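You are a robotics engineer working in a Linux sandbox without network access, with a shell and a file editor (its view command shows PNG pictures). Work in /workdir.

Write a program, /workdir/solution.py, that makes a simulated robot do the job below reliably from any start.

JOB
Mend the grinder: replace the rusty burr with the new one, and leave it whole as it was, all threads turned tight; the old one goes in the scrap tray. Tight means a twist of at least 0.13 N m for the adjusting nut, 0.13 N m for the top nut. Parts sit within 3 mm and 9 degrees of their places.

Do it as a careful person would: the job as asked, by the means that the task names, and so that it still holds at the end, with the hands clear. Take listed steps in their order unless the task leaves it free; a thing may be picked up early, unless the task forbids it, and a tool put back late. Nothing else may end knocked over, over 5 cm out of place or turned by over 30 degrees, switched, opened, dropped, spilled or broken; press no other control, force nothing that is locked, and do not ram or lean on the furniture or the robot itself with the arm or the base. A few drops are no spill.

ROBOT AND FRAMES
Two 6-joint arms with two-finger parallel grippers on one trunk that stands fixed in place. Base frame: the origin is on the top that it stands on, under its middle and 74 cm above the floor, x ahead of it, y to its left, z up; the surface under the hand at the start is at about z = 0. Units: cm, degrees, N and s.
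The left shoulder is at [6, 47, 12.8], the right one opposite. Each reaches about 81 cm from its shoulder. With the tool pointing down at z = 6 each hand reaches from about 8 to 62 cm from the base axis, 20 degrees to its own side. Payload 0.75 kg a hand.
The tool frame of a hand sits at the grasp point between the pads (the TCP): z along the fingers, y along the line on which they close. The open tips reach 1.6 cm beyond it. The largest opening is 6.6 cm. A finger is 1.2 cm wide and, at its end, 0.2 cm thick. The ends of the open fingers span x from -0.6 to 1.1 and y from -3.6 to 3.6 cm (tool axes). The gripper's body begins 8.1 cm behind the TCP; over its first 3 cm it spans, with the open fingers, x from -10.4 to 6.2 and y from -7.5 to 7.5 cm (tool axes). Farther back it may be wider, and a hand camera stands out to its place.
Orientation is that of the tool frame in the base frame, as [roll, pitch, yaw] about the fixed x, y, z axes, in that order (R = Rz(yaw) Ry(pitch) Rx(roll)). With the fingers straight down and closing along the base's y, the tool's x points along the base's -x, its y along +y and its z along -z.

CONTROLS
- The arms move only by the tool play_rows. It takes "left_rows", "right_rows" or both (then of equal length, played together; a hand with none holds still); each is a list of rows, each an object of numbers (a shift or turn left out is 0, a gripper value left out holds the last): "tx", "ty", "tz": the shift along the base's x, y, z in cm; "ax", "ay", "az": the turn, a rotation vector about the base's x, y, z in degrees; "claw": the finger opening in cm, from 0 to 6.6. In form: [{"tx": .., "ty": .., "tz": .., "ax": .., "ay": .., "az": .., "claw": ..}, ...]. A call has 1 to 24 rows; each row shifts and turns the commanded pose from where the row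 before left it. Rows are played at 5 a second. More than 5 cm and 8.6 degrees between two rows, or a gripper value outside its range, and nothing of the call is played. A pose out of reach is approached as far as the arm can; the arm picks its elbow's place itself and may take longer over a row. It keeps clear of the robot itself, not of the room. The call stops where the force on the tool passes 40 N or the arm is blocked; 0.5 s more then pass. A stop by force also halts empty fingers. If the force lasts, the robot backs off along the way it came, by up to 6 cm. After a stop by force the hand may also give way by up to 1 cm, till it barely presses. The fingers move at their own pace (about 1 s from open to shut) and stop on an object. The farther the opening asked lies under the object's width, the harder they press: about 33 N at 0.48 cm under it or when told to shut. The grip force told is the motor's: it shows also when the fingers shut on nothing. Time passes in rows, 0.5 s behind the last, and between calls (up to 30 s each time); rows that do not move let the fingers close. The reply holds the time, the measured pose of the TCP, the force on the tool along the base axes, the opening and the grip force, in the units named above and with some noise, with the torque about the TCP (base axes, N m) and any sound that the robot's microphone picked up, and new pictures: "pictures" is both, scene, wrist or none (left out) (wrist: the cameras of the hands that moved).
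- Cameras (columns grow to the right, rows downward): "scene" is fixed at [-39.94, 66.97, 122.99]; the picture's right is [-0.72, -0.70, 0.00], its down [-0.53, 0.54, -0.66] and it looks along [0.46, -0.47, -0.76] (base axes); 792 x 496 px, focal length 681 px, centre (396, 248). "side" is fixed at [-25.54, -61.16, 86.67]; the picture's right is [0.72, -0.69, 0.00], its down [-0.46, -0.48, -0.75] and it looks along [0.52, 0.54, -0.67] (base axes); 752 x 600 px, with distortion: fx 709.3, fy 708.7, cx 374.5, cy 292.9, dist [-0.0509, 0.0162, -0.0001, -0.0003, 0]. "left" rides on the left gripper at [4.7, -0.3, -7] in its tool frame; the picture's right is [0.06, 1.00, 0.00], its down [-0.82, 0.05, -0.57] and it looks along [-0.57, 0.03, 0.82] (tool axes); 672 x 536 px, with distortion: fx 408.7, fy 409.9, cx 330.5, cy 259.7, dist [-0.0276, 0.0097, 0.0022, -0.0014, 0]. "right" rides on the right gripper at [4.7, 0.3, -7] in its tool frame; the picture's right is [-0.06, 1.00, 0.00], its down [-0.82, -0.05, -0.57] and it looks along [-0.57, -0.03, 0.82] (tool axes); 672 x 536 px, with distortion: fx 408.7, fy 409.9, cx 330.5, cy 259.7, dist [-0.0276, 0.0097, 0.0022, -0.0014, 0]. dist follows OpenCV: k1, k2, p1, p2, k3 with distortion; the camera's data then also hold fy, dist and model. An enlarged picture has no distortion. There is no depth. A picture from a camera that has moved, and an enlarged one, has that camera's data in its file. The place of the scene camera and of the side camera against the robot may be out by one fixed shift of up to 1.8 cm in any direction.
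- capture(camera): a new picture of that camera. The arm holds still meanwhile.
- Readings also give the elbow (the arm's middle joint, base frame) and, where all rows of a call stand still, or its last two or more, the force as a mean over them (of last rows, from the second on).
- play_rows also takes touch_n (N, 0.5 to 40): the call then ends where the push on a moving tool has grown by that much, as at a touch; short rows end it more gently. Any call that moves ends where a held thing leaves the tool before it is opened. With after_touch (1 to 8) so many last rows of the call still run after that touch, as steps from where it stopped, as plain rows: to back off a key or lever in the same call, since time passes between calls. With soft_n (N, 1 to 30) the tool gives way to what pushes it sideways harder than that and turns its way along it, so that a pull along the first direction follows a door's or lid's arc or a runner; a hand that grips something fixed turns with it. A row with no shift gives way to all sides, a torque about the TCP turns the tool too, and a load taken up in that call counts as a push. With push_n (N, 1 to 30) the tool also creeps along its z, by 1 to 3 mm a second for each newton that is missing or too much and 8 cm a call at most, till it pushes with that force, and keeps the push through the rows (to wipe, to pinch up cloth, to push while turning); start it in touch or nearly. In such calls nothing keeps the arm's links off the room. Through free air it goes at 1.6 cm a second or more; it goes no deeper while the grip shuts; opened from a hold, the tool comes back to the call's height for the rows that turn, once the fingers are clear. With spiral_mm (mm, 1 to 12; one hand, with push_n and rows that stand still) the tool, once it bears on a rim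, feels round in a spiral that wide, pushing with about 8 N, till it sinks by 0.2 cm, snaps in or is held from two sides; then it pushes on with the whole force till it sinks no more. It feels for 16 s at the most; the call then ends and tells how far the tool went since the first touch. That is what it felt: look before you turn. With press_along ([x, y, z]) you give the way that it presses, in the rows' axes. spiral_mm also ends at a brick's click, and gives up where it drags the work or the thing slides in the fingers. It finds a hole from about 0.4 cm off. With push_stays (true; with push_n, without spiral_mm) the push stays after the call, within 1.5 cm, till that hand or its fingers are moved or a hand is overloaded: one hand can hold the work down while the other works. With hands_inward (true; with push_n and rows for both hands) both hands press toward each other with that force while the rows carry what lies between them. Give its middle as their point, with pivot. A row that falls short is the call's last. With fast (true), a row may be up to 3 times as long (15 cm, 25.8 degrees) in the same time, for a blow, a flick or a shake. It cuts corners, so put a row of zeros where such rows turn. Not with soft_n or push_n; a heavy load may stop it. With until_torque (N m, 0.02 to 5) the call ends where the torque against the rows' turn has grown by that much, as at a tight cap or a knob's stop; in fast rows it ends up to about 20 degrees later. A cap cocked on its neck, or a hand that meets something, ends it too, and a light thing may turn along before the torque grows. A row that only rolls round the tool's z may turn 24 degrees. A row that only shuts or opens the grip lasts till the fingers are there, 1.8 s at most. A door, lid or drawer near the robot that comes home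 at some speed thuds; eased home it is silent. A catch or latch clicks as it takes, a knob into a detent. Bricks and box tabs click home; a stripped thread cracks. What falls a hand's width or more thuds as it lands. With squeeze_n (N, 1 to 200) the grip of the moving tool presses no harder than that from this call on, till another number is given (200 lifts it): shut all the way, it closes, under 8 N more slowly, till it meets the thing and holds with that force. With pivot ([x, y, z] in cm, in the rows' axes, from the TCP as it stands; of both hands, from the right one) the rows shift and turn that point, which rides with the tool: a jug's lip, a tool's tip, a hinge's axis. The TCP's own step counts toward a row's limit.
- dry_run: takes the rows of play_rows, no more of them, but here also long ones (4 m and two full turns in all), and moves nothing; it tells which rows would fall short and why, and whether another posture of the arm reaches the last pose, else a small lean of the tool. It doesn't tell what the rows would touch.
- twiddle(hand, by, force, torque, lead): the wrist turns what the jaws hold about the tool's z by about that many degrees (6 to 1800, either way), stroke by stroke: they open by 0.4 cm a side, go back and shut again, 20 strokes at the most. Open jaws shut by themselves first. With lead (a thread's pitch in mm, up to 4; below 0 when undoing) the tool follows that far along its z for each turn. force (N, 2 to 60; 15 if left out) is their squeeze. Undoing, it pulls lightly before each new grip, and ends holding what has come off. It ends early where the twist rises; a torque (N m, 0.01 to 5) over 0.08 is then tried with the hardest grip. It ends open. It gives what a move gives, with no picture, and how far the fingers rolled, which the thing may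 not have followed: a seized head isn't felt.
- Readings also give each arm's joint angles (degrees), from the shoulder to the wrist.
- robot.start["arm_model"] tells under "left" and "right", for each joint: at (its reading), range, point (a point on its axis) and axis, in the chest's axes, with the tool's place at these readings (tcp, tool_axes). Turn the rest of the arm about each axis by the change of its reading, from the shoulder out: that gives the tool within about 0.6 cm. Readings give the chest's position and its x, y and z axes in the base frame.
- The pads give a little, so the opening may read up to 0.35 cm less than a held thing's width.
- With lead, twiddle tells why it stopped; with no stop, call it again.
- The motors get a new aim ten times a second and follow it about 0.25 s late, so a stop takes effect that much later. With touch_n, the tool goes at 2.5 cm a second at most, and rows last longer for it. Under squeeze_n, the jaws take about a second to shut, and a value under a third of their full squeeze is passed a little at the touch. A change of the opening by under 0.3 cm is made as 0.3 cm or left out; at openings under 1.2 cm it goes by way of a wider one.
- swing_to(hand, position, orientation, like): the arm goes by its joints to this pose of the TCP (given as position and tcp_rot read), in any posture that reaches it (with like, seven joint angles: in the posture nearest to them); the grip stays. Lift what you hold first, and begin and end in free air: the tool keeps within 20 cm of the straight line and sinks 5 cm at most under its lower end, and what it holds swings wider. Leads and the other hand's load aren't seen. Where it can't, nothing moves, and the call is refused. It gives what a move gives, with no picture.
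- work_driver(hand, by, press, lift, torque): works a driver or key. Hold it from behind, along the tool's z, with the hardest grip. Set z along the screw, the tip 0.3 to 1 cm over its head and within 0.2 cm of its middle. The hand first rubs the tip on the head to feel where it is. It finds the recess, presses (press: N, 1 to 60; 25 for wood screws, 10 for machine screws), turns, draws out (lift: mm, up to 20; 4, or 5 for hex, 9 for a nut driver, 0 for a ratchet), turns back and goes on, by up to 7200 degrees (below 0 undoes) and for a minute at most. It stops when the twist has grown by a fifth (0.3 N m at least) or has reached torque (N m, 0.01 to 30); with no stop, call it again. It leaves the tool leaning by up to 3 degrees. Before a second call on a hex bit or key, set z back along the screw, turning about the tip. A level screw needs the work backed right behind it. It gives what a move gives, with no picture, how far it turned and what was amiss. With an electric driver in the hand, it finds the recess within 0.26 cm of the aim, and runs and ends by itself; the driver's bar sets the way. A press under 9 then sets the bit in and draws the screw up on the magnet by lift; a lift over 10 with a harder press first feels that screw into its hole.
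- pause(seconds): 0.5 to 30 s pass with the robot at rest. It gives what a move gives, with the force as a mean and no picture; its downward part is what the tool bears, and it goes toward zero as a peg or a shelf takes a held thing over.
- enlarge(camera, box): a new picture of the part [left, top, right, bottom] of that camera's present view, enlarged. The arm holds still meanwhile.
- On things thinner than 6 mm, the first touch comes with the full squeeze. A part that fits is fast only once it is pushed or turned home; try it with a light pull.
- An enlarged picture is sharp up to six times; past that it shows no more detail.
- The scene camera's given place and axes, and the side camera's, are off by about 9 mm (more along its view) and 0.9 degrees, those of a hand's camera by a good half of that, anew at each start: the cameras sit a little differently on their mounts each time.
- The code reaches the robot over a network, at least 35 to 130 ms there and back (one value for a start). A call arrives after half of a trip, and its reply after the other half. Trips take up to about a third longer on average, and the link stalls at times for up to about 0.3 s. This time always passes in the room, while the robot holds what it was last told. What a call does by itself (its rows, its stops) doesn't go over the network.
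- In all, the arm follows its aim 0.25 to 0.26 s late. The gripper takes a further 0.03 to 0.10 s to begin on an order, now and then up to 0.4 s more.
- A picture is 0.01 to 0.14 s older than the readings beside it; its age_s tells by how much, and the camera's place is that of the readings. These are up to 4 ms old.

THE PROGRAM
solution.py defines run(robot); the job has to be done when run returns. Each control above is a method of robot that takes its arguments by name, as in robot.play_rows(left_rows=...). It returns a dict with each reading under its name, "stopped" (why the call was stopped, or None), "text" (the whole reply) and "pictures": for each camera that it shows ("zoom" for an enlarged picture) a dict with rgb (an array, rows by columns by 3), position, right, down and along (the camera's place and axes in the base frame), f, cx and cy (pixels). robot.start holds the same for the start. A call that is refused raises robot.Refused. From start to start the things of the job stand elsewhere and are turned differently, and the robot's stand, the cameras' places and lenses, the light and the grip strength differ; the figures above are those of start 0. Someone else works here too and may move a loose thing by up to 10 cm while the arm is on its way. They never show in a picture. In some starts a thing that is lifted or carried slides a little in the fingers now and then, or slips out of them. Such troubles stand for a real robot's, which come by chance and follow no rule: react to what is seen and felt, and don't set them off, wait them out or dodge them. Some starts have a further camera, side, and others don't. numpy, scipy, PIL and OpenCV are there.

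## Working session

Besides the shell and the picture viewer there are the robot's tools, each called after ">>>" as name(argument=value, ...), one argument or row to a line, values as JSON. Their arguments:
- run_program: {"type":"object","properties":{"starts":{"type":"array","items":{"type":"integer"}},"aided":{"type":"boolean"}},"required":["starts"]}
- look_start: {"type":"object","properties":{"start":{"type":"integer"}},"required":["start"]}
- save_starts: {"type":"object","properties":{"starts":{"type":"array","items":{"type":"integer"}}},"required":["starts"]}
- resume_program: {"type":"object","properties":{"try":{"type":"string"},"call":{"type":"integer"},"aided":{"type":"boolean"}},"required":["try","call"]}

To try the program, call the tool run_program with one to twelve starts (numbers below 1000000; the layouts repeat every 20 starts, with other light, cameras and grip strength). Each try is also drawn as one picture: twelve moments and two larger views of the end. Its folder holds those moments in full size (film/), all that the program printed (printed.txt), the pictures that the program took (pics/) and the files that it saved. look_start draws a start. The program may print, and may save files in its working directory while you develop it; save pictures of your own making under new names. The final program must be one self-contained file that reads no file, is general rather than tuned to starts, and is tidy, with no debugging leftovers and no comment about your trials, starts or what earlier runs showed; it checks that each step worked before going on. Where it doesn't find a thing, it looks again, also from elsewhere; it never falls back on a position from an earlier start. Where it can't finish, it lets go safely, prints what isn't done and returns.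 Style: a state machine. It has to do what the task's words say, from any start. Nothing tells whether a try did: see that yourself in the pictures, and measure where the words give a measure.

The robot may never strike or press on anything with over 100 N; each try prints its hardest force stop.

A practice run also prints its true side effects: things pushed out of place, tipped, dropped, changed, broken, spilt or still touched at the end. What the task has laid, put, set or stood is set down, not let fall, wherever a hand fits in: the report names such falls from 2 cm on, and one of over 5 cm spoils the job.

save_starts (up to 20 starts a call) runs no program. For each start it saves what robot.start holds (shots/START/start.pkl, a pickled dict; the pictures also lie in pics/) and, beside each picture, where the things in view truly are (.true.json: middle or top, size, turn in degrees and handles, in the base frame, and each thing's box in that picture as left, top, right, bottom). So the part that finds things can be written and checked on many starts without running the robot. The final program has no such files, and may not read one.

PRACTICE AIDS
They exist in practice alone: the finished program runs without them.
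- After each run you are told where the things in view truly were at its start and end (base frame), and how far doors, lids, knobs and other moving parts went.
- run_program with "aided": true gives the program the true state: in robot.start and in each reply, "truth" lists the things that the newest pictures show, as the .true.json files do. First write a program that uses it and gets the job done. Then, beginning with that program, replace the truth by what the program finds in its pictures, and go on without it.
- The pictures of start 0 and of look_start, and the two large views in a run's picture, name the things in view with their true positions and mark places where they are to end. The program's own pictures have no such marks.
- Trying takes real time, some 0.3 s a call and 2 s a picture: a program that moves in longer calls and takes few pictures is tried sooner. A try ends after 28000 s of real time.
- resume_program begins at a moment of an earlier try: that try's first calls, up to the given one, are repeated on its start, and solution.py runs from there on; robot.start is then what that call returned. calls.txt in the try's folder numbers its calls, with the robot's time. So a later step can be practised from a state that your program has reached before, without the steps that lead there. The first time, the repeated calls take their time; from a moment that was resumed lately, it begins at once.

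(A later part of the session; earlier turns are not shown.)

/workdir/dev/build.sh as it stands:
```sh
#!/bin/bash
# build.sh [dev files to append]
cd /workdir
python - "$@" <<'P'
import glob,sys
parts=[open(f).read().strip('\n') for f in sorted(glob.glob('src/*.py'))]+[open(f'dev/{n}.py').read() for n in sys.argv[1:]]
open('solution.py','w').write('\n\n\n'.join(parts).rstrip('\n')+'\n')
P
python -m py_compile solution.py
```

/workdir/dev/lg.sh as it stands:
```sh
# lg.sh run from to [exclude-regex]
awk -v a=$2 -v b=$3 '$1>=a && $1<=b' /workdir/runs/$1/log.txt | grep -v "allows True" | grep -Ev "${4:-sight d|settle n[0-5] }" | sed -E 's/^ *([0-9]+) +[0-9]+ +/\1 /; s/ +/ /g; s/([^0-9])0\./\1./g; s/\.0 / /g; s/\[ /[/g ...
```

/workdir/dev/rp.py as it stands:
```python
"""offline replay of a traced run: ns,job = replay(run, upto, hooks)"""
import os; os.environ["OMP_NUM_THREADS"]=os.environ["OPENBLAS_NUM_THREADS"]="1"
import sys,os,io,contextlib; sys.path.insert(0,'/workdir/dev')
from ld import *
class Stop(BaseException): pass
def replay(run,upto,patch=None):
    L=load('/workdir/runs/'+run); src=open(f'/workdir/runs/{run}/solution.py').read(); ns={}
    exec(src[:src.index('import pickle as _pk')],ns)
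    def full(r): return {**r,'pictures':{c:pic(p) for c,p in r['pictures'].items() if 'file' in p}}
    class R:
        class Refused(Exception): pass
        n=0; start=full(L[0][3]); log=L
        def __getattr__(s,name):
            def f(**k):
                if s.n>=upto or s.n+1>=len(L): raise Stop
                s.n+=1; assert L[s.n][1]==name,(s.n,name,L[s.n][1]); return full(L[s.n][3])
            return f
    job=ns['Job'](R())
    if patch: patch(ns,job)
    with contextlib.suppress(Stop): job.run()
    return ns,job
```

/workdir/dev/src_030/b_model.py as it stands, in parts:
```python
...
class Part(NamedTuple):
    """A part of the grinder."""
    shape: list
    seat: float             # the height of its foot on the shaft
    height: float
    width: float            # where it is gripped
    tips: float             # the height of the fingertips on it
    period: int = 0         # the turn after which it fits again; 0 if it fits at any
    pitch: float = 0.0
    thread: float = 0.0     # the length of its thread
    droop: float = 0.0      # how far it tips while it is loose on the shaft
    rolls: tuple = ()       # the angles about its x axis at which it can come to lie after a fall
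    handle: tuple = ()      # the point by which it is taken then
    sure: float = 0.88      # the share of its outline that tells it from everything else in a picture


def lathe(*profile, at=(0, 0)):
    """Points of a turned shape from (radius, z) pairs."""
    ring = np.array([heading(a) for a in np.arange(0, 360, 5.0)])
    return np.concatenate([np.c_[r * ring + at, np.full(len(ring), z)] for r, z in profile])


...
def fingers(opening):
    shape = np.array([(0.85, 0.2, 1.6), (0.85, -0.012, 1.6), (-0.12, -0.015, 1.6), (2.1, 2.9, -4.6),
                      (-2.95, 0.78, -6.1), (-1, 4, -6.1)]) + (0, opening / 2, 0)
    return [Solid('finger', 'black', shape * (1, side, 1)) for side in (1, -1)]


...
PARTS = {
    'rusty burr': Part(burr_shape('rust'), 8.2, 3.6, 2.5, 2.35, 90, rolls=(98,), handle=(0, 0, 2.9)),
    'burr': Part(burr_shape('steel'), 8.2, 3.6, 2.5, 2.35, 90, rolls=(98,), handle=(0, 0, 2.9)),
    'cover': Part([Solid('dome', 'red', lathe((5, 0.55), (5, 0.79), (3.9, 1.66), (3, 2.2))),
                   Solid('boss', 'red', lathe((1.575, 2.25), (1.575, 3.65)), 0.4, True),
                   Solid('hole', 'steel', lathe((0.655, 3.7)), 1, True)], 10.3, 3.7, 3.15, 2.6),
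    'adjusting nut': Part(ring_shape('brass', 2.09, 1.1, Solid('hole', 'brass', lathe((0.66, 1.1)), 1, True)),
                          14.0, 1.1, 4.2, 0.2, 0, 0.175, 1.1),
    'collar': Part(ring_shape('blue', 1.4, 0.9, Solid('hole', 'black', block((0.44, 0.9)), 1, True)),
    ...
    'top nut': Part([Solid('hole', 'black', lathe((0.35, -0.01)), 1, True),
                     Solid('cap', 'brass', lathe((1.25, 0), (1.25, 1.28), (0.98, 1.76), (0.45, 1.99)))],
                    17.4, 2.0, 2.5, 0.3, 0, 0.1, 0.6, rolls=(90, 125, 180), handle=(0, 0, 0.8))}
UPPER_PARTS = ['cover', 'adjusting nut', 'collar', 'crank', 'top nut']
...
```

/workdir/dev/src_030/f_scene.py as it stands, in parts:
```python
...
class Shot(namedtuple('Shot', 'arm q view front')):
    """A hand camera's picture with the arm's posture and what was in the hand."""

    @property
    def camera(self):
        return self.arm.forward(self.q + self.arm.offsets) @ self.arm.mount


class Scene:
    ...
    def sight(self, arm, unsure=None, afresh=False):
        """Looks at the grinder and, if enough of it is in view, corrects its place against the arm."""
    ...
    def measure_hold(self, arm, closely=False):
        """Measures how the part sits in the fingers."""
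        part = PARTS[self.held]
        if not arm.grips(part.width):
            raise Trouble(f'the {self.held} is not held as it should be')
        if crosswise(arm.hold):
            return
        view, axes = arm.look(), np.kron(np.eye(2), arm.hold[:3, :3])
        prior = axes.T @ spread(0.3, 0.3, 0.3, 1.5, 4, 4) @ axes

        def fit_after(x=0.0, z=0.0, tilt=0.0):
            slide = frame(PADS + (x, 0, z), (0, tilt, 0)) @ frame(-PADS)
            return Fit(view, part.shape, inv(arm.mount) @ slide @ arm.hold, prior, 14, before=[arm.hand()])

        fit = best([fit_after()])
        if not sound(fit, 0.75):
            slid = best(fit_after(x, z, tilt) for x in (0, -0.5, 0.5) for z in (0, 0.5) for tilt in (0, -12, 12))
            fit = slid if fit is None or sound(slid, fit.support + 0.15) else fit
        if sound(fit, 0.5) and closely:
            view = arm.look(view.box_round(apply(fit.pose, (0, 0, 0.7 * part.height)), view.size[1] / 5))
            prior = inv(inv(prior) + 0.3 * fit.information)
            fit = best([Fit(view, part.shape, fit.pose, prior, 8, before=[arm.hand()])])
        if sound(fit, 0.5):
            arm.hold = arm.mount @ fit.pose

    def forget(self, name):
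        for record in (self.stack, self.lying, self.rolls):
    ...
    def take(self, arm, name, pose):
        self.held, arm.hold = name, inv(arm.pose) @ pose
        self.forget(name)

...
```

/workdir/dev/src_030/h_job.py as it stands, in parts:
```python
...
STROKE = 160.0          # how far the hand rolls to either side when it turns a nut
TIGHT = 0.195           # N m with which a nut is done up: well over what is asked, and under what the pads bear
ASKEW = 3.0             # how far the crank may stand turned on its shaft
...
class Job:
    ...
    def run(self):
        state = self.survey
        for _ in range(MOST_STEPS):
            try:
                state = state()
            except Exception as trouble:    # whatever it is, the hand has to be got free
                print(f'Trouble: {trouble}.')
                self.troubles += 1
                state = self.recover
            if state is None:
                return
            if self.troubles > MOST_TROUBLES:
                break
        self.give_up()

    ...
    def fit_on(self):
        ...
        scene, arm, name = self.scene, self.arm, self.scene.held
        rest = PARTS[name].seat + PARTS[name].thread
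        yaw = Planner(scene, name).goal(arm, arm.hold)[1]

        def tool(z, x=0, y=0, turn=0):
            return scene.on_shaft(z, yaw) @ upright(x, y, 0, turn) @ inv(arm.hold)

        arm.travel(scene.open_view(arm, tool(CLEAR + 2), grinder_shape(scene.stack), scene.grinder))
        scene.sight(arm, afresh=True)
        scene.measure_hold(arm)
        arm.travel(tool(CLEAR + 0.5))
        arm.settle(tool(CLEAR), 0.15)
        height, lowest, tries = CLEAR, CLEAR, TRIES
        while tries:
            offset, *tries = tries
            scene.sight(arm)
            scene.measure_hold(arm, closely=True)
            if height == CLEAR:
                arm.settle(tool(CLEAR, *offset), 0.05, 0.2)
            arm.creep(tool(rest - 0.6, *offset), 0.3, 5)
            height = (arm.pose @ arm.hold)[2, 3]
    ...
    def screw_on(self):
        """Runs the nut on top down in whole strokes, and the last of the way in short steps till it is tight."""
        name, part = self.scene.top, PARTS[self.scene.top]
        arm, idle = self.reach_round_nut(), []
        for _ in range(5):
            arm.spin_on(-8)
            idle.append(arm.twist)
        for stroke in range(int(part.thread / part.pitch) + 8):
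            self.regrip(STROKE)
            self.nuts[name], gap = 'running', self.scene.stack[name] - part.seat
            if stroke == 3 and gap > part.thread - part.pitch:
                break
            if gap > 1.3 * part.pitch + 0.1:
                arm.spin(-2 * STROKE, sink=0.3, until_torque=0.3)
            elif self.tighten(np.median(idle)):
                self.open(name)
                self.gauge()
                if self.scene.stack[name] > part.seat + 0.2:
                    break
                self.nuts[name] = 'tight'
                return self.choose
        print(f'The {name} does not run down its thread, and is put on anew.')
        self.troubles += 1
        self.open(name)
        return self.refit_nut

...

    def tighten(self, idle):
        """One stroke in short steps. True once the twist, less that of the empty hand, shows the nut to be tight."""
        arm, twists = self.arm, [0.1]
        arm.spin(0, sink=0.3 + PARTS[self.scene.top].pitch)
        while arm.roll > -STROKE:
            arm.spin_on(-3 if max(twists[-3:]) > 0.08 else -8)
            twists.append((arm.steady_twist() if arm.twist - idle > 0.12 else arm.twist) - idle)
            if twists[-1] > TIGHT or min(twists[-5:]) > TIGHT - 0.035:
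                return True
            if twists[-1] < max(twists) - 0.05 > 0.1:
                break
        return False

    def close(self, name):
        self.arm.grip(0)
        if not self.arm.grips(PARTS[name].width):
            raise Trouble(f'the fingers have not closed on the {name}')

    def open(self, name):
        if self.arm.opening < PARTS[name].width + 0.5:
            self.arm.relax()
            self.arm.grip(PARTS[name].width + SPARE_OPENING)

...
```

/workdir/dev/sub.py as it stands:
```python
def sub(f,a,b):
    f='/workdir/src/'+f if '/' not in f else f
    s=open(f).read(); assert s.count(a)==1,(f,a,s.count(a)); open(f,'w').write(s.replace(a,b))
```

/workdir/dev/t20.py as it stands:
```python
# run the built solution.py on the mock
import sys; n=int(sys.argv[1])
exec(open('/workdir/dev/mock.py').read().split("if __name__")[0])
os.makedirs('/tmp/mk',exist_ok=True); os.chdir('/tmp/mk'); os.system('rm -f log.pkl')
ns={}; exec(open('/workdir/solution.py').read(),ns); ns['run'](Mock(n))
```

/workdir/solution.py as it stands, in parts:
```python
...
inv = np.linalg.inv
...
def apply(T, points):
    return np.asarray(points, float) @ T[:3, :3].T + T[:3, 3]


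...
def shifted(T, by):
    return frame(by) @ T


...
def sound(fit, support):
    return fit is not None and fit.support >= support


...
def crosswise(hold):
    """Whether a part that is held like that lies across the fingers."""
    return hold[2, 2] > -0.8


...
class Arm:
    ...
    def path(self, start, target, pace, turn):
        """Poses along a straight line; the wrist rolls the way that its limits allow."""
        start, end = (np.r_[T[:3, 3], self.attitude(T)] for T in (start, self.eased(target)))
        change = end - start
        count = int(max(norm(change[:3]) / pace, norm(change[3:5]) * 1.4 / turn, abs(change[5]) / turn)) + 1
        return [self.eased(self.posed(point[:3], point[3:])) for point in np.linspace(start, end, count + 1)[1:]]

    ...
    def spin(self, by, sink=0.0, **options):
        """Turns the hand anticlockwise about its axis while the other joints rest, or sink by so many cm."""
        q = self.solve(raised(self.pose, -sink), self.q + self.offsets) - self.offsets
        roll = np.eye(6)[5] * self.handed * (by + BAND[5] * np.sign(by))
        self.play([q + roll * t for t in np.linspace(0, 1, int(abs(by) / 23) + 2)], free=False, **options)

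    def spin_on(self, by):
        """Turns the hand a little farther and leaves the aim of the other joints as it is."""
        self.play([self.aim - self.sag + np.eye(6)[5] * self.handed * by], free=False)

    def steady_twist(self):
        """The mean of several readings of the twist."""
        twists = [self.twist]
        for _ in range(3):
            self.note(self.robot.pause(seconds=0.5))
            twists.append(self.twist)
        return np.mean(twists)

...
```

```bash
cd /workdir && python - <<'P'
import sys; sys.path.insert(0,'dev')
from sub import sub
sub('b_model.py',"""    droop: float = 0.0 ""","""    twist: float = 0.0      # N m with which it is done up: about as it was, and under what the pads bear on it
    droop: float = 0.0 """)
sub('b_model.py',"14.0, 1.1, 4.2, 0.2, 0, 0.175, 1.1),","14.0, 1.1, 4.2, 0.2, pitch=0.175, thread=1.1, twist=0.26),")
sub('b_model.py',"lathe((1.25, 0), (1.25, 1.28), (0.98, 1.76), (0.45, 1.99))","lathe((1.22, 0), (1.22, 1.28), (0.98, 1.76), (0.45, 1.99))")
sub('b_model.py',"17.4, 2.0, 2.5, 0.3, 0, 0.1, 0.6, rolls=(90, 125, 180), handle=(0, 0, 0.8))}","17.4, 2.0, 2.5, 0.3, pitch=0.1, thread=0.6, twist=0.195, rolls=(90, 125, 180), handle=(0, 0, 0.8))}")

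sub('f_scene.py','''        """Measures how the part sits in the fingers."""''','''        """Measures how the part sits in the fingers. False if that is not to be made out."""''')
sub('f_scene.py','''        if crosswise(arm.hold):
            return
''','''        if crosswise(arm.hold):
            return False
''')
sub('f_scene.py','''            arm.hold = arm.mount @ fit.pose
''','''            arm.hold = arm.mount @ fit.pose
        return sound(fit, 0.5)
''')
sub('f_scene.py','''        self.held, arm.hold = name, inv(arm.pose) @ pose
''','''        """The part that had that pose is now in the hand, midway between the fingers."""
        part, hold = PARTS[name], inv(arm.pose) @ pose
        gripped = apply(hold, part.handle if self.rolls.get(name) else (0, 0, part.tips))
        self.held, arm.hold = name, shifted(hold, (0, -gripped[1], 0))
''')

sub('h_job.py',"TIGHT = 0.195           # N m with which a nut is done up: well over what is asked, and under what the pads bear",
"TIGHT = 0.16            # N m that a nut has to bear at least: what is asked, and the doubt in the readings")
sub('h_job.py','''                print(f'Trouble: {trouble}.')
                self.troubles += 1
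''','''                self.report(trouble)
''')
sub('h_job.py','''    @property
    def due(self):''','''    def report(self, trouble):
        print(f'Trouble: {trouble}.')
        self.troubles += 1

    @property
    def due(self):''')
sub('h_job.py','''        scene.sight(arm, afresh=True)
        scene.measure_hold(arm)
''','''        scene.sight(arm, afresh=True)
        if not scene.measure_hold(arm) and name in self.nuts:
            self.report(f'the {name} is not to be made out in the fingers, and is taken anew')
            return self.park
''')
sub('h_job.py','''        print(f'The {name} does not run down its thread, and is put on anew.')
        self.troubles += 1
''','''        self.report(f'the {name} does not run down its thread, and is put on anew')
''')
sub('h_job.py','''            elif self.tighten(np.median(idle)):
''','''            elif twist := self.tighten(np.median(idle)):
''')
sub('h_job.py','''                self.nuts[name] = 'tight'
                return self.choose
''','''                print(f'The {name} is done up with {twist:.2f} N m.')
                self.nuts[name] = 'tight'
                return self.choose
''')
s=open('src/h_job.py').read()
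a=s.index('    def tighten('); b=s.index('    def close(')
s=s[:a]+'''    def tighten(self, idle):
        """One stroke in short steps, till the twist is that of the nut, or stops growing because something slips.

        Gives the twist, less that of the empty hand, if it shows the nut to be tight."""
        arm, part, twists = self.arm, PARTS[self.scene.top], [0.1]
        arm.spin(0, sink=0.3 + part.pitch)
        while arm.roll > -STROKE:
            arm.spin_on(-3 if max(twists[-3:]) > 0.08 else -8)
            twists.append((arm.steady_twist() if arm.twist - idle > 0.12 else arm.twist) - idle)
            if twists[-1] > part.twist or min(twists[-5:]) > TIGHT:
                return max(twists)
            if twists[-1] < max(twists) - 0.05 > 0.1:
                break
        return max(twists) if max(twists) > TIGHT + 0.05 else None

'''+s[b:]
open('src/h_job.py','w').write(s)
P
python --version; grep -n "TIGHT" src/*.py; bash dev/build.sh && awk 'length>120' solution.py; grep -n "twist\|moment" dev/mock.py | head
```

```text
Python 3.13.15
src/h_job.py:4:TIGHT = 0.16            # N m that a nut has to bear at least: what is asked, and the doubt in the readings
src/h_job.py:476:            if twists[-1] > part.twist or min(twists[-5:]) > TIGHT:
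src/h_job.py:480:        return max(twists) if max(twists) > TIGHT + 0.05 else None
32:              k+'_wrist_force':[0,0,a.f],k+'_moment':[0,0,s.tw],k+'_opening':a.opening,k+'_grip_force':a.gf})
37:        return norm(twist_of(inv(a.cmd)@a.forward(a.aim)))<.05 and np.all((a.aim>a.limits[:,0])&(a.aim<a.limits[:,1]))
```

```bash
cd /workdir && (timeout 550 python dev/t20.py 7 > /tmp/m1.txt 2>&1 & timeout 550 python dev/t20.py 8 > /tmp/m2.txt 2>&1; wait); tail -n 6 /tmp/m1.txt /tmp/m2.txt | cut -c1-200; bash dev/build.sh rec trace; cp -r src dev/src_032
```

```text
==> /tmp/m1.txt <==
The adjusting nut is done up with 0.27 N m.
The top nut is done up with 0.22 N m.
   knob [ 8.53  0.52 18.83]
The top nut is done up with 0.20 N m.
The grinder is whole with its new burr, both nuts are tight, and the rusty burr is in the tray.

==> /tmp/m2.txt <==
The adjusting nut is done up with 0.27 N m.
The top nut is done up with 0.22 N m.
   knob [ 8.55  0.53 18.8 ]
The top nut is done up with 0.20 N m.
The grinder is whole with its new burr, both nuts are tight, and the rusty burr is in the tray.
```

>>> run_program(
  starts=[700,701,703,704,705,707,708,710,712,714,717,719],
  aided=true,
)

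```text
start 700: the program ran to its end; ended at 782 s after 613 calls; force stops 0; side effects: boxmill cover is still touched; picture: runs/032_start700/film.png
truly, at the start (base frame, cm): grinder middle [15.9, 7.7, 9.3], turned -92.0 degrees; burr middle [11.8, -3.3, 1.8], turned 29.0 degrees; hopper cover middle [16.2, 7.6, 12.2], turned -92.0 degrees; locking collar middle [16.2, 7.6, 15.5], turned -92.0 degrees; grinder crank middle [16.0, 3.4, 17.9], turned -92.0 degrees; adjusting nut middle [16.2, 7.6, 14.6], turned -92.0 degrees; top nut middle [16.2, 7.6, 18.4], turned -92.0 degrees; boxmill scrap top [14.9, -13.3, 0.4], turned -94.0 degrees; leaflet middle [35.8, 32.9, 13.3], turned -87.0 degrees
truly, at the end (base frame, cm): grinder middle [15.9, 7.7, 9.3], turned -92.0 degrees; burr middle [11.8, -3.3, 1.8], turned 29.0 degrees; hopper cover middle [24.1, 42.3, 29.9], turned -15.0 degrees; locking collar middle [5.4, 20.0, 0.5], turned 180.0 degrees; grinder crank middle [16.4, 25.0, 2.0], turned 45.0 degrees; adjusting nut middle [27.5, -4.0, 0.6], turned -99.0 degrees; top nut middle [1.3, 14.0, 1.0], turned -147.0 degrees; rusty burr middle [16.2, 7.7, 10.0], turned -92.0 degrees; boxmill scrap top [14.9, -13.3, 0.4], turned -94.0 degrees; leaflet middle [35.8, 32.9, 13.3], turned -87.0 degrees; scrap tray middle [14.9, -13.3, 1.1], turned -94.0 degrees
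Trouble: there is no room for the cover.
Trouble: there is no room for the cover.
Trouble: there is no room for the cover.
Trouble: there is no room for the cover.
Trouble: there is no room for the cover.
Trouble: there is no room for the cover.
Trouble: there is no room for the cover.
Trouble: there is no room for the cover.
Trouble: there is no room for the cover.
Trouble: there is no room for the cover.
Trouble: there is no room for the cover.
Trouble: there is no room for the cover.
Trouble: there is no room for the cover.
Trouble: there is no room for the cover.
Trouble: there is no room for the cover.
Trouble: there is no room for the cover.
Trouble: there is no room for the cover.
Trouble: there is no room for the cover.
Trouble: there is no room for the cover.
Trouble: there is no room for the cover.
Trouble: there is no room for the cover.
Not done: the burr is not on the grinder; the cover is not on the grinder; the adjusting nut is not on the grinder; the collar is not on the grinder; the crank is not on the grinder; the top nut is not on the grinder; the adjusting nut is not tight; the top nut is not tight; the rusty burr is not seen in the tray.

start 701: the program ran to its end; ended at 1475 s after 1461 calls; force stops 0; side effects: none; picture: runs/032_start701/film.png
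truly, at the start (base frame, cm): grinder middle [29.5, 10.5, 9.3], turned -43.0 degrees; burr middle [33.4, -6.4, 1.8], turned -171.0 degrees; hopper cover middle [29.7, 10.7, 12.2], turned -43.0 degrees; locking collar middle [29.7, 10.7, 15.5], turned -43.0 degrees; grinder crank middle [32.8, 7.8, 17.9], turned -43.0 degrees; adjusting nut middle [29.7, 10.7, 14.6], turned -43.0 degrees; top nut middle [29.7, 10.7, 18.4], turned -43.0 degrees; boxmill scrap top [35.0, -20.0, 0.4], turned -90.0 degrees; scrap tray middle [35.0, -20.0, 1.1], turned -90.0 degrees; leaflet middle [55.3, 27.4, 13.3], turned -100.0 degrees
truly, at the end (base frame, cm): grinder middle [29.4, 10.5, 9.3], turned -47.0 degrees; burr middle [29.7, 10.7, 10.0], turned -138.0 degrees; hopper cover middle [29.7, 10.7, 12.2], turned -48.0 degrees; locking collar middle [29.6, 10.7, 15.5], turned -52.0 degrees; grinder crank middle [32.4, 7.5, 17.9], turned -49.0 degrees; adjusting nut middle [29.7, 10.7, 14.5], turned -162.0 degrees; top nut middle [29.7, 10.7, 18.4], turned 9.0 degrees; rusty burr middle [35.0, -19.9, 2.2], turned -91.0 degrees; boxmill scrap top [35.0, -20.0, 0.4], turned -90.0 degrees; scrap tray middle [35.0, -20.0, 1.1], turned -90.0 degrees; leaflet middle [55.3, 27.4, 13.3], turned -100.0 degrees
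The adjusting nut is done up with 0.28 N m.
The top nut is done up with 0.21 N m.
The top nut is done up with 0.20 N m.
The grinder is whole with its new burr, both nuts are tight, and the rusty burr is in the tray.

start 703: the program ran to its end; ended at 1441 s after 1366 calls; force stops 0; side effects: none; picture: runs/032_start703/film.png
truly, at the start (base frame, cm): grinder middle [27.2, 11.2, 9.3], turned -105.0 degrees; burr middle [12.9, -10.0, 1.8], turned -121.0 degrees; hopper cover middle [27.5, 11.1, 12.2], turned -105.0 degrees; locking collar middle [27.5, 11.1, 15.5], turned -105.0 degrees; grinder crank middle [26.4, 7.0, 17.9], turned -105.0 degrees; adjusting nut middle [27.5, 11.1, 14.6], turned -105.0 degrees; top nut middle [27.5, 11.1, 18.4], turned -105.0 degrees; boxmill scrap top [30.6, -9.0, 0.4], turned -120.0 degrees; leaflet middle [53.7, 23.5, 13.3], turned -108.0 degrees
truly, at the end (base frame, cm): grinder middle [27.2, 11.2, 9.3], turned -105.0 degrees; burr middle [27.5, 11.2, 10.0], turned -105.0 degrees; hopper cover middle [27.6, 11.1, 12.2], turned -104.0 degrees; locking collar middle [27.5, 11.1, 15.5], turned -109.0 degrees; grinder crank middle [26.2, 7.1, 17.9], turned -107.0 degrees; adjusting nut middle [27.5, 11.1, 14.6], turned -117.0 degrees; top nut middle [27.5, 11.1, 18.4], turned -81.0 degrees; rusty burr middle [30.6, -9.1, 2.2], turned -152.0 degrees; boxmill scrap top [30.6, -9.0, 0.4], turned -120.0 degrees; leaflet middle [53.7, 23.5, 13.3], turned -108.0 degrees
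The adjusting nut is done up with 0.30 N m.
The top nut is done up with 0.23 N m.
The top nut is done up with 0.23 N m.
The grinder is whole with its new burr, both nuts are tight, and the rusty burr is in the tray.

start 704: the program ran to its end; ended at 1478 s after 1456 calls; force stops 0; side effects: none; picture: runs/032_start704/film.png
truly, at the start (base frame, cm): grinder middle [21.2, 11.1, 9.3], turned -152.0 degrees; burr middle [9.1, -4.2, 1.8], turned -40.0 degrees; hopper cover middle [21.3, 10.9, 12.2], turned -152.0 degrees; locking collar middle [21.3, 10.9, 15.5], turned -152.0 degrees; grinder crank middle [17.5, 8.9, 17.9], turned -152.0 degrees; adjusting nut middle [21.3, 10.9, 14.6], turned -152.0 degrees; top nut middle [21.3, 10.9, 18.4], turned -152.0 degrees; boxmill scrap top [16.9, -16.1, 0.4], turned -171.0 degrees; leaflet middle [47.9, 35.2, 13.3], turned -97.0 degrees
truly, at the end (base frame, cm): grinder middle [21.2, 11.0, 9.3], turned -153.0 degrees; burr middle [21.3, 10.7, 10.0], turned -65.0 degrees; hopper cover middle [21.4, 10.8, 12.2], turned -152.0 degrees; locking collar middle [21.3, 10.7, 15.5], turned -154.0 degrees; grinder crank middle [17.5, 8.9, 17.9], turned -154.0 degrees; adjusting nut middle [21.3, 10.7, 14.6], turned -172.0 degrees; top nut middle [21.3, 10.7, 18.4], turned -166.0 degrees; rusty burr middle [17.0, -16.0, 2.2], turned -149.0 degrees; boxmill scrap top [16.9, -16.1, 0.4], turned -171.0 degrees; leaflet middle [47.9, 35.2, 13.3], turned -97.0 degrees; scrap tray middle [16.9, -16.1, 1.1], turned -171.0 degrees
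Trouble: the right arm did not get through (stopped in row 4 (right hand): the held thing left the tool; the commanded pose is now the measured one).
The adjusting nut is done up with 0.37 N m.
The top nut is done up with 0.22 N m.
The top nut is done up with 0.23 N m.
The grinder is whole with its new burr, both nuts are tight, and the rusty burr is in the tray.

start 705: the program ran to its end; ended at 1387 s after 1371 calls; force stops 0; side effects: none; picture: runs/032_start705/film.png
truly, at the start (base frame, cm): grinder middle [21.6, 11.5, 9.3], turned -104.0 degrees; burr middle [17.2, -12.3, 1.8], turned 40.0 degrees; hopper cover middle [21.9, 11.5, 12.2], turned -104.0 degrees; locking collar middle [21.9, 11.5, 15.5], turned -104.0 degrees; grinder crank middle [20.9, 7.4, 17.9], turned -104.0 degrees; adjusting nut middle [21.9, 11.5, 14.6], turned -104.0 degrees; top nut middle [21.9, 11.5, 18.4], turned -104.0 degrees; boxmill scrap top [27.9, -11.3, 0.4], turned -88.0 degrees; leaflet middle [52.0, 25.3, 13.3], turned -98.0 degrees; scrap tray middle [27.9, -11.3, 1.1], turned -88.0 degrees
truly, at the end (base frame, cm): grinder middle [21.7, 11.5, 9.3], turned -104.0 degrees; burr middle [21.9, 11.4, 10.0], turned 77.0 degrees; hopper cover middle [21.9, 11.4, 12.2], turned -103.0 degrees; locking collar middle [22.0, 11.4, 15.5], turned -104.0 degrees; grinder crank middle [20.9, 7.4, 17.9], turned -105.0 degrees; adjusting nut middle [22.0, 11.4, 14.6], turned -126.0 degrees; top nut middle [22.0, 11.4, 18.4], turned -83.0 degrees; rusty burr middle [28.0, -11.4, 2.2], turned -180.0 degrees; boxmill scrap top [27.9, -11.3, 0.4], turned -89.0 degrees; leaflet middle [52.0, 25.3, 13.3], turned -98.0 degrees; scrap tray middle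 [27.9, -11.3, 1.1], turned -89.0 degrees
Trouble: the left arm did not get through (stopped in row 7 (left hand): the torque grew by the amount asked; the commanded pose is now the measured one).
The adjusting nut is done up with 0.32 N m.
The top nut is done up with 0.20 N m.
The top nut is done up with 0.20 N m.
The grinder is whole with its new burr, both nuts are tight, and the rusty burr is in the tray.

start 707: the program ran to its end; ended at 1433 s after 1316 calls; force stops 0; side effects: none; picture: runs/032_start707/film.png
truly, at the start (base frame, cm): grinder middle [16.4, 1.1, 9.3], turned -131.0 degrees; burr middle [17.0, -19.6, 1.8], turned 140.0 degrees; hopper cover middle [16.7, 0.9, 12.2], turned -131.0 degrees; locking collar middle [16.7, 0.9, 15.5], turned -131.0 degrees; grinder crank middle [13.9, -2.3, 17.9], turned -131.0 degrees; adjusting nut middle [16.7, 0.9, 14.6], turned -131.0 degrees; top nut middle [16.7, 0.9, 18.4], turned -131.0 degrees; boxmill scrap top [30.0, -20.0, 0.4], turned -90.0 degrees; scrap tray middle [30.0, -20.0, 1.1], turned -90.0 degrees; leaflet middle [47.4, 27.9, 13.3], turned -97.0 degrees
truly, at the end (base frame, cm): grinder middle [16.4, 1.1, 9.3], turned -131.0 degrees; burr middle [16.6, 0.9, 10.0], turned 140.0 degrees; hopper cover middle [16.7, 1.0, 12.2], turned -130.0 degrees; locking collar middle [16.7, 0.9, 15.5], turned -134.0 degrees; grinder crank middle [13.9, -2.2, 17.9], turned -131.0 degrees; adjusting nut middle [16.6, 0.9, 14.6], turned -134.0 degrees; top nut middle [16.6, 0.9, 18.4], turned -80.0 degrees; rusty burr middle [30.5, -19.9, 2.2], turned -91.0 degrees; boxmill scrap top [30.0, -20.0, 0.4], turned -90.0 degrees; leaflet middle [47.4, 27.9, 13.3],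 turned -97.0 degrees; scrap tray middle [30.0, -20.0, 1.1], turned -90.0 degrees
The adjusting nut is done up with 0.27 N m.
The top nut is done up with 0.21 N m.
The top nut is done up with 0.21 N m.
The grinder is whole with its new burr, both nuts are tight, and the rusty burr is in the tray.

start 708: the program ran to its end; ended at 1464 s after 1525 calls; force stops 0; side effects: none; picture: runs/032_start708/film.png
truly, at the start (base frame, cm): grinder middle [34.2, -3.6, 9.3], turned -94.0 degrees; burr middle [24.2, -15.9, 1.8], turned 143.0 degrees; hopper cover middle [34.5, -3.6, 12.2], turned -94.0 degrees; locking collar middle [34.5, -3.6, 15.5], turned -94.0 degrees; grinder crank middle [34.2, -7.8, 17.9], turned -94.0 degrees; adjusting nut middle [34.5, -3.6, 14.6], turned -94.0 degrees; top nut middle [34.5, -3.6, 18.4], turned -94.0 degrees; boxmill scrap top [35.0, -20.0, 0.4], turned -90.0 degrees; scrap tray middle [35.0, -20.0, 1.1], turned -90.0 degrees
truly, at the end (base frame, cm): grinder middle [34.5, -4.9, 9.3], turned -97.0 degrees; burr middle [34.8, -5.0, 10.0], turned -7.0 degrees; hopper cover middle [34.8, -4.9, 12.2], turned -100.0 degrees; locking collar middle [34.7, -4.9, 15.5], turned -101.0 degrees; grinder crank middle [34.1, -9.1, 17.9], turned -99.0 degrees; adjusting nut middle [34.8, -4.9, 14.5], turned -136.0 degrees; top nut middle [34.8, -4.9, 18.4], turned -34.0 degrees; rusty burr middle [35.3, -20.0, 2.2], turned 148.0 degrees; boxmill scrap top [35.0, -20.0, 0.4], turned -90.0 degrees; leaflet middle [56.6, 40.6, 13.3], turned -81.0 degrees; scrap tray middle [35.0, -20.0, 1.1], turned -90.0 degrees
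Trouble: the right arm did not get through (stopped in row 6 (right hand): the held thing left the tool; the commanded pose is now the measured one).
Trouble: the right arm did not get through (stopped in row 7 (right hand): the held thing left the tool; the commanded pose is now the measured one).
The adjusting nut is done up with 0.31 N m.
The top nut is done up with 0.22 N m.
The top nut is done up with 0.24 N m.
The grinder is whole with its new burr, both nuts are tight, and the rusty burr is in the tray.

start 710: the program ran to its end; ended at 1626 s after 1548 calls; force stops 0; side effects: none; picture: runs/032_start710/film.png
truly, at the start (base frame, cm): grinder middle [30.7, 4.9, 9.3], turned -107.0 degrees; burr middle [21.2, -11.2, 1.8], turned 105.0 degrees; hopper cover middle [31.0, 4.9, 12.2], turned -107.0 degrees; locking collar middle [31.0, 4.9, 15.5], turned -107.0 degrees; grinder crank middle [29.8, 0.8, 17.9], turned -107.0 degrees; adjusting nut middle [31.0, 4.9, 14.6], turned -107.0 degrees; top nut middle [31.0, 4.9, 18.4], turned -107.0 degrees; boxmill scrap top [22.3, -23.0, 0.4], turned 65.0 degrees; scrap tray middle [22.3, -23.0, 1.1], turned 65.0 degrees; leaflet middle [56.5, 29.7, 13.3], turned -85.0 degrees
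truly, at the end (base frame, cm): grinder middle [30.6, 4.9, 9.3], turned -107.0 degrees; burr middle [30.8, 4.8, 10.0], turned 163.0 degrees; hopper cover middle [30.8, 4.9, 12.2], turned -109.0 degrees; locking collar middle [30.8, 4.8, 15.5], turned -112.0 degrees; grinder crank middle [29.4, 0.9, 17.9], turned -109.0 degrees; adjusting nut middle [30.8, 4.8, 14.5], turned -100.0 degrees; top nut middle [30.8, 4.8, 18.4], turned -85.0 degrees; rusty burr middle [22.3, -22.7, 2.2], turned -150.0 degrees; boxmill scrap top [22.3, -23.0, 0.4], turned 65.0 degrees; scrap tray middle [22.3, -23.0, 1.1], turned 65.0 degrees; leaflet middle [56.5, 29.7, 13.3], turned -85.0 degrees
Trouble: the left arm did not get through (stopped in row 4 (left hand): the torque grew by the amount asked; the commanded pose is now the measured one).
Trouble: the left arm did not get through (stopped in row 4 (left hand): the torque grew by the amount asked; the commanded pose is now the measured one).
The adjusting nut is done up with 0.37 N m.
The top nut is done up with 0.21 N m.
The top nut is done up with 0.22 N m.
The grinder is whole with its new burr, both nuts are tight, and the rusty burr is in the tray.

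start 712: the program ran to its end; ended at 1482 s after 1394 calls; force stops 0; side effects: none; picture: runs/032_start712/film.png
truly, at the start (base frame, cm): grinder middle [16.8, 12.5, 9.3], turned -73.0 degrees; burr middle [15.3, -5.7, 1.8], turned 127.0 degrees; hopper cover middle [17.1, 12.6, 12.2], turned -73.0 degrees; locking collar middle [17.1, 12.6, 15.5], turned -73.0 degrees; grinder crank middle [18.3, 8.5, 17.9], turned -73.0 degrees; adjusting nut middle [17.1, 12.6, 14.6], turned -73.0 degrees; top nut middle [17.1, 12.6, 18.4], turned -73.0 degrees; boxmill scrap top [28.0, -11.8, 0.4], turned 70.0 degrees; leaflet middle [50.2, 23.9, 13.3], turned -99.0 degrees
truly, at the end (base frame, cm): grinder middle [16.9, 12.5, 9.3], turned -73.0 degrees; burr middle [17.2, 12.6, 10.0], turned 107.0 degrees; hopper cover middle [17.2, 12.6, 12.2], turned -73.0 degrees; locking collar middle [17.1, 12.6, 15.5], turned -75.0 degrees; grinder crank middle [18.4, 8.6, 17.9], turned -72.0 degrees; adjusting nut middle [17.1, 12.6, 14.6], turned -21.0 degrees; top nut middle [17.1, 12.6, 18.4], turned -89.0 degrees; rusty burr middle [28.2, -11.7, 2.2], turned -60.0 degrees; boxmill scrap top [28.0, -11.8, 0.4], turned 70.0 degrees; leaflet middle [50.2, 23.9, 13.3], turned -99.0 degrees; scrap tray middle [28.0, -11.8, 1.1], turned 70.0 degrees
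The adjusting nut is done up with 0.32 N m.
The top nut is done up with 0.23 N m.
The top nut is done up with 0.20 N m.
The grinder is whole with its new burr, both nuts are tight, and the rusty burr is in the tray.

start 714: the program ran to its end; ended at 1395 s after 1402 calls; force stops 0; side effects: none; picture: runs/032_start714/film.png
truly, at the start (base frame, cm): grinder middle [21.7, 15.0, 9.3], turned -53.0 degrees; burr middle [8.3, -1.8, 1.8], turned 14.0 degrees; hopper cover middle [21.9, 15.2, 12.2], turned -53.0 degrees; locking collar middle [21.9, 15.2, 15.5], turned -53.0 degrees; grinder crank middle [24.5, 11.8, 17.9], turned -53.0 degrees; adjusting nut middle [21.9, 15.2, 14.6], turned -53.0 degrees; top nut middle [21.9, 15.2, 18.4], turned -53.0 degrees; boxmill scrap top [22.4, -4.9, 0.4], turned 117.0 degrees; leaflet middle [52.2, 25.6, 13.3], turned -100.0 degrees
truly, at the end (base frame, cm): grinder middle [21.8, 15.0, 9.3], turned -53.0 degrees; burr middle [22.0, 15.2, 10.0], turned -53.0 degrees; hopper cover middle [22.0, 15.3, 12.2], turned -52.0 degrees; locking collar middle [22.0, 15.2, 15.5], turned -60.0 degrees; grinder crank middle [24.5, 11.8, 17.9], turned -54.0 degrees; adjusting nut middle [22.0, 15.2, 14.6], turned -64.0 degrees; top nut middle [22.0, 15.2, 18.4], turned -41.0 degrees; rusty burr middle [23.3, -5.1, 2.2], turned -59.0 degrees; boxmill scrap top [22.4, -4.9, 0.4], turned 117.0 degrees; leaflet middle [52.2, 25.6, 13.3], turned -100.0 degrees
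The adjusting nut is done up with 0.33 N m.
The top nut is done up with 0.21 N m.
The top nut is done up with 0.24 N m.
The grinder is whole with its new burr, both nuts are tight, and the rusty burr is in the tray.

start 717: the program ran to its end; ended at 1394 s after 1413 calls; force stops 0; side effects: none; picture: runs/032_start717/film.png
truly, at the start (base frame, cm): grinder middle [19.8, 13.0, 9.3], turned -50.0 degrees; burr middle [10.5, -11.7, 1.8], turned 16.0 degrees; hopper cover middle [20.0, 13.2, 12.2], turned -50.0 degrees; locking collar middle [20.0, 13.2, 15.5], turned -50.0 degrees; grinder crank middle [22.7, 9.9, 17.9], turned -50.0 degrees; adjusting nut middle [20.0, 13.2, 14.6], turned -50.0 degrees; top nut middle [20.0, 13.2, 18.4], turned -50.0 degrees; boxmill scrap top [30.0, -20.0, 0.4], turned -90.0 degrees; leaflet middle [57.4, 22.3, 13.3], turned -86.0 degrees; scrap tray middle [30.0, -20.0, 1.1], turned -90.0 degrees
truly, at the end (base frame, cm): grinder middle [20.0, 13.1, 9.3], turned -51.0 degrees; burr middle [20.2, 13.3, 10.0], turned 40.0 degrees; hopper cover middle [20.2, 13.3, 12.2], turned -48.0 degrees; locking collar middle [20.2, 13.3, 15.5], turned -53.0 degrees; grinder crank middle [22.8, 10.0, 17.9], turned -51.0 degrees; adjusting nut middle [20.2, 13.3, 14.5], turned -88.0 degrees; top nut middle [20.2, 13.3, 18.4], turned -66.0 degrees; rusty burr middle [30.0, -19.6, 2.2], turned -59.0 degrees; boxmill scrap top [30.0, -20.0, 0.4], turned -90.0 degrees; scrap tray middle [30.0, -20.0, 1.1], turned -90.0 degrees; leaflet middle [57.4, 22.3, 13.3], turned -86.0 degrees
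Trouble: the left arm did not get through (stopped in row 1 (left hand): the held thing left the tool; the commanded pose is now the measured one).
Trouble: the left arm did not get through (stopped in row 6 (left hand): the torque grew by the amount asked; the commanded pose is now the measured one).
The adjusting nut is done up with 0.38 N m.
The top nut is done up with 0.22 N m.
The top nut is done up with 0.20 N m.
The grinder is whole with its new burr, both nuts are tight, and the rusty burr is in the tray.

start 719: the program ran to its end; ended at 1673 s after 1563 calls; force stops 0; side effects: none; picture: runs/032_start719/film.png
truly, at the start (base frame, cm): grinder middle [17.1, 4.7, 9.3], turned -104.0 degrees; burr middle [25.6, -10.4, 1.8], turned 23.0 degrees; hopper cover middle [17.3, 4.6, 12.2], turned -104.0 degrees; locking collar middle [17.3, 4.6, 15.5], turned -104.0 degrees; grinder crank middle [16.3, 0.5, 17.9], turned -104.0 degrees; adjusting nut middle [17.3, 4.6, 14.6], turned -104.0 degrees; top nut middle [17.3, 4.6, 18.4], turned -104.0 degrees; boxmill scrap top [30.0, -20.0, 0.4], turned -90.0 degrees; scrap tray middle [30.0, -20.0, 1.1], turned -90.0 degrees; leaflet middle [52.3, 36.2, 13.3], turned -94.0 degrees
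truly, at the end (base frame, cm): grinder middle [17.6, 5.0, 9.3], turned -99.0 degrees; burr middle [17.8, 5.0, 10.0], turned -8.0 degrees; hopper cover middle [17.8, 4.9, 12.2], turned -100.0 degrees; locking collar middle [17.8, 5.0, 15.5], turned -101.0 degrees; grinder crank middle [17.0, 0.9, 17.9], turned -101.0 degrees; adjusting nut middle [17.8, 5.0, 14.6], turned -108.0 degrees; top nut middle [17.8, 5.0, 18.4], turned -72.0 degrees; rusty burr middle [30.0, -20.2, 2.2], turned -121.0 degrees; boxmill scrap top [30.0, -20.0, 0.4], turned -90.0 degrees; leaflet middle [52.3, 36.2, 13.3], turned -94.0 degrees; scrap tray middle [30.0, -20.0, 1.1], turned -90.0 degrees
Trouble: the left arm did not get through (stopped in row 4 (left hand): the torque grew by the amount asked; the commanded pose is now the measured one).
Trouble: the left arm did not get through (stopped in row 12 (left hand): the torque grew by the amount asked; the commanded pose is now the measured one).
The adjusting nut is done up with 0.34 N m.
The top nut is done up with 0.21 N m.
The top nut is done up with 0.20 N m.
The grinder is whole with its new burr, both nuts are tight, and the rusty burr is in the tray.
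```

```bash
cd /workdir; cat dev/hsurvey.py; cat dev/t30.py; W=170 bash dev/lg.sh 032_start700 395 470 | head -40
```

```text
# harvest survey shots (cameras, fronts) of runs -> v/survey_RUN.pkl
import sys,glob,pickle; sys.path.insert(0,'/workdir/dev')
from rp import *
src='\n'.join(open(f).read() for f in sorted(glob.glob('/workdir/dev/src_026/*.py'))); ns={}; exec(src,ns)
for run in sys.argv[1:]:
    L=load('/workdir/runs/'+run)
    def full(r): return {**r,'pictures':{c:pic(p) for c,p in r['pictures'].items() if 'file' in p}}
    class R:
        class Refused(Exception): pass
        n=0; start=full(L[0][3])
        def __getattr__(s,name):
            def f(**k):
                while name!='capture' and L[s.n+1][1]=='capture' and name=='play_rows': return full(L[s.n][3])
                s.n+=1
                while L[s.n][1]!=name:
                    if 'left_position' in L[s.n][3]: job.arm.note(L[s.n][3])
                    s.n+=1
                return full(L[s.n][3])
            return f
    rob=R(); job=ns['Job'](rob); num={}
    def shoot(s,arm,box=None):
        sh=ns['Shot'](arm,arm.q,arm.look(box),s.front(arm)); sh=sh._replace(q=arm.q); num[id(sh)]=rob.n; return sh
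    def chart(s,shots):
        T={}
        for l in L[:60]:
            for t in l[3].get('truth') or []: T.setdefault(t['name'],t)
        pickle.dump(dict(run=run,T=T,grinder=s.grinder,stack=s.stack,shots=[dict(run=run,n=num[id(x)],side=x.arm.side,camera=x.camera,front=[([tuple(y) for y in a],b) for a,b in x.front]) for x in shots]),open(f'/workdir/v/survey_{run}.pkl','wb')); raise Stop
    ns['Scene'].shoot=shoot; ns['Scene'].chart=chart
    try: job.survey()
    except Stop: print(run,'ok',flush=True)
from t28 import *
ims=[]
class A:
    def __init__(s,side): s.side=side
class Sh2(Shot):
    camera=property(lambda s:s.q)
for f in sorted(glob.glob('/workdir/v/survey_%s*.pkl'%(sys.argv[1] if len(sys.argv)>1 else ''))):
    S=pickle.load(open(f,'rb')); arms={k:A(k) for k in('left','right')}
    sc=Sc(dict(grinder=S['grinder'],stack=S['stack'],lying={},missing=[],rolls={},bare=None)); sc.arms=list(arms.values())
    sc.chart([Sh2(arms[c['side']],c['camera'],view(c),[([Solid(*x) for x in a],b) for a,b in c['front']]) for c in S['shots']])
    T=S['T']; sc.lying['tray']=upright(*T['boxmill scrap']['top'][:2],0,T['boxmill scrap']['yaw']); sc.measure_room(sc.room>0)
    r=sc.room_at(T['burr']['centre'])[0]; sc.lying['burr']=upright(*T['burr']['centre'][:2]); sc.measure_room(sc.room>0)
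    t=T['leaflet']; p=apply(inv(upright(*t['centre'][:2],0,t['yaw'])),np.c_[CELLS,0*sc.room]); depth=np.minimum(21-abs(p[:,0]),9.65-abs(p[:,1]))
    print(S['run'][-3:],'%.1f %.1f;'%(r,depth[sc.room>0].max()),end=' ')
    im=panel(((sc.room>0)*90+sc.room*5)[:,None],S); cv2.putText(im,S['run'][-3:],(4,20),0,.6,(255,255,0),2); ims.append(im)
sheet(ims,4,380,asp=.77)
408 creep to 13.71 [.08 .01 .52] Fz 2 2 3 3 0 1 2 2 2 2 Fxy [. -.8] 
409 gauge cover 10.31 T[[16.2, 7.6] z10.3 y-92 t0] .97/193 .97/193
417 settle n8 [.05 .09 .66] 
418 close w3.05 g33 F[1.6 -3.5 -1.] roll -3 
420 creep to 10.80 [.13 .31 .5] Fz -3 -4 Fxy [-.7 -.4] 
421 rise -.05 T[[15.9, 7.7] z y-92 t0] T[[16.1, 7.7] z10.8 y-92 t0] .89/116
426 creep to 12.98 [.07 .25 .68] Fz -4 -4 -4 -3 -4 Fxy [. -1.8] 
427 rise  T[[15.9, 7.7] z y-92 t0] T[[16.2, 7.7] z13 y-92 t0] .15/134
432 creep to 14.90 [.04 .46 .49] Fz -3 -4 -4 -3 -3 Fxy [-.6 2.4] 
433 rise  T[[15.9, 7.7] z y-92 t0] T[[16.2, 7.7] z14.9 y-92 t0] .01/165
439 creep to 17.33 [.06 .15 .54] Fz -1 -3 -3 -2 -2 -4 Fxy [-2.7 4.5] 
440 rise  T[[15.9, 7.7] z y-92 t0] T[[16.2, 7.6] z17.3 y-91 t0] .05/163
445 creep to 19.55 [.06 .05 .54] Fz -1 -4 -3 -3 -3 Fxy [-1.9 4.8] 
446 rise  T[[15.9, 7.7] z y-92 t0] T[[16.3, 7.7] z19.5 y-91 t0] .05/133
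447 hold d[.04 .02 -.02 .13 -.33 -.27] on [-. .1 19.53] y0 t.3 T[[16.3, 7.7] z19.5 y-91 t0] .98/225
447 -- lift_off left grinder [16.8 7.59 268.07] T[[15.9, 7.7] z y-92 t0] 
447 == park cover
447 -- park left Trouble('there is no room for the cover') grinder [16.8 7.59 268.07] T[[15.9, 7.7] z y-92 t0] 
447 == recover cover
449 creep to 18.88 [.15 1.01 1.5] Fz -4 Fxy [-.7 3.7] 
449 -- recover left grinder [16.8 7.59 268.07] T[[15.9, 7.7] z y-92 t0] 
449 == take_stock cover
456 gauge rusty burr 8.25 T[[16.2, 7.7] z8.2 y-92 t0] .97/49 .97/49
456 -- take_stock right grinder [16.87 7.68 267.93] T[[15.9, 7.7] z y-92 t0] 
458 == park cover
458 -- park left Trouble('there is no room for the cover') grinder [16.87 7.68 267.93] T[[15.9, 7.7] z y-92 t0] 
458 == recover cover
459 -- recover left grinder [16.87 7.68 267.93] T[[15.9, 7.7] z y-92 t0] 
459 == take_stock cover
464 gauge rusty burr 8.28 T[[16.2, 7.7] z8.2 y-92 t0] .95/50 .95/50
464 -- take_stock right grinder [16.86 7.66 267.94] T[[15.9, 7.7] z y-92 t0] 
466 == park cover
466 -- park left Trouble('there is no room for the cover') grinder [16.86 7.66 267.94] T[[15.9, 7.7] z y-92 t0] 
466 == recover cover
467 -- recover left grinder [16.86 7.66 267.94] T[[15.9, 7.7] z y-92 t0] 
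467 == take_stock cover
```

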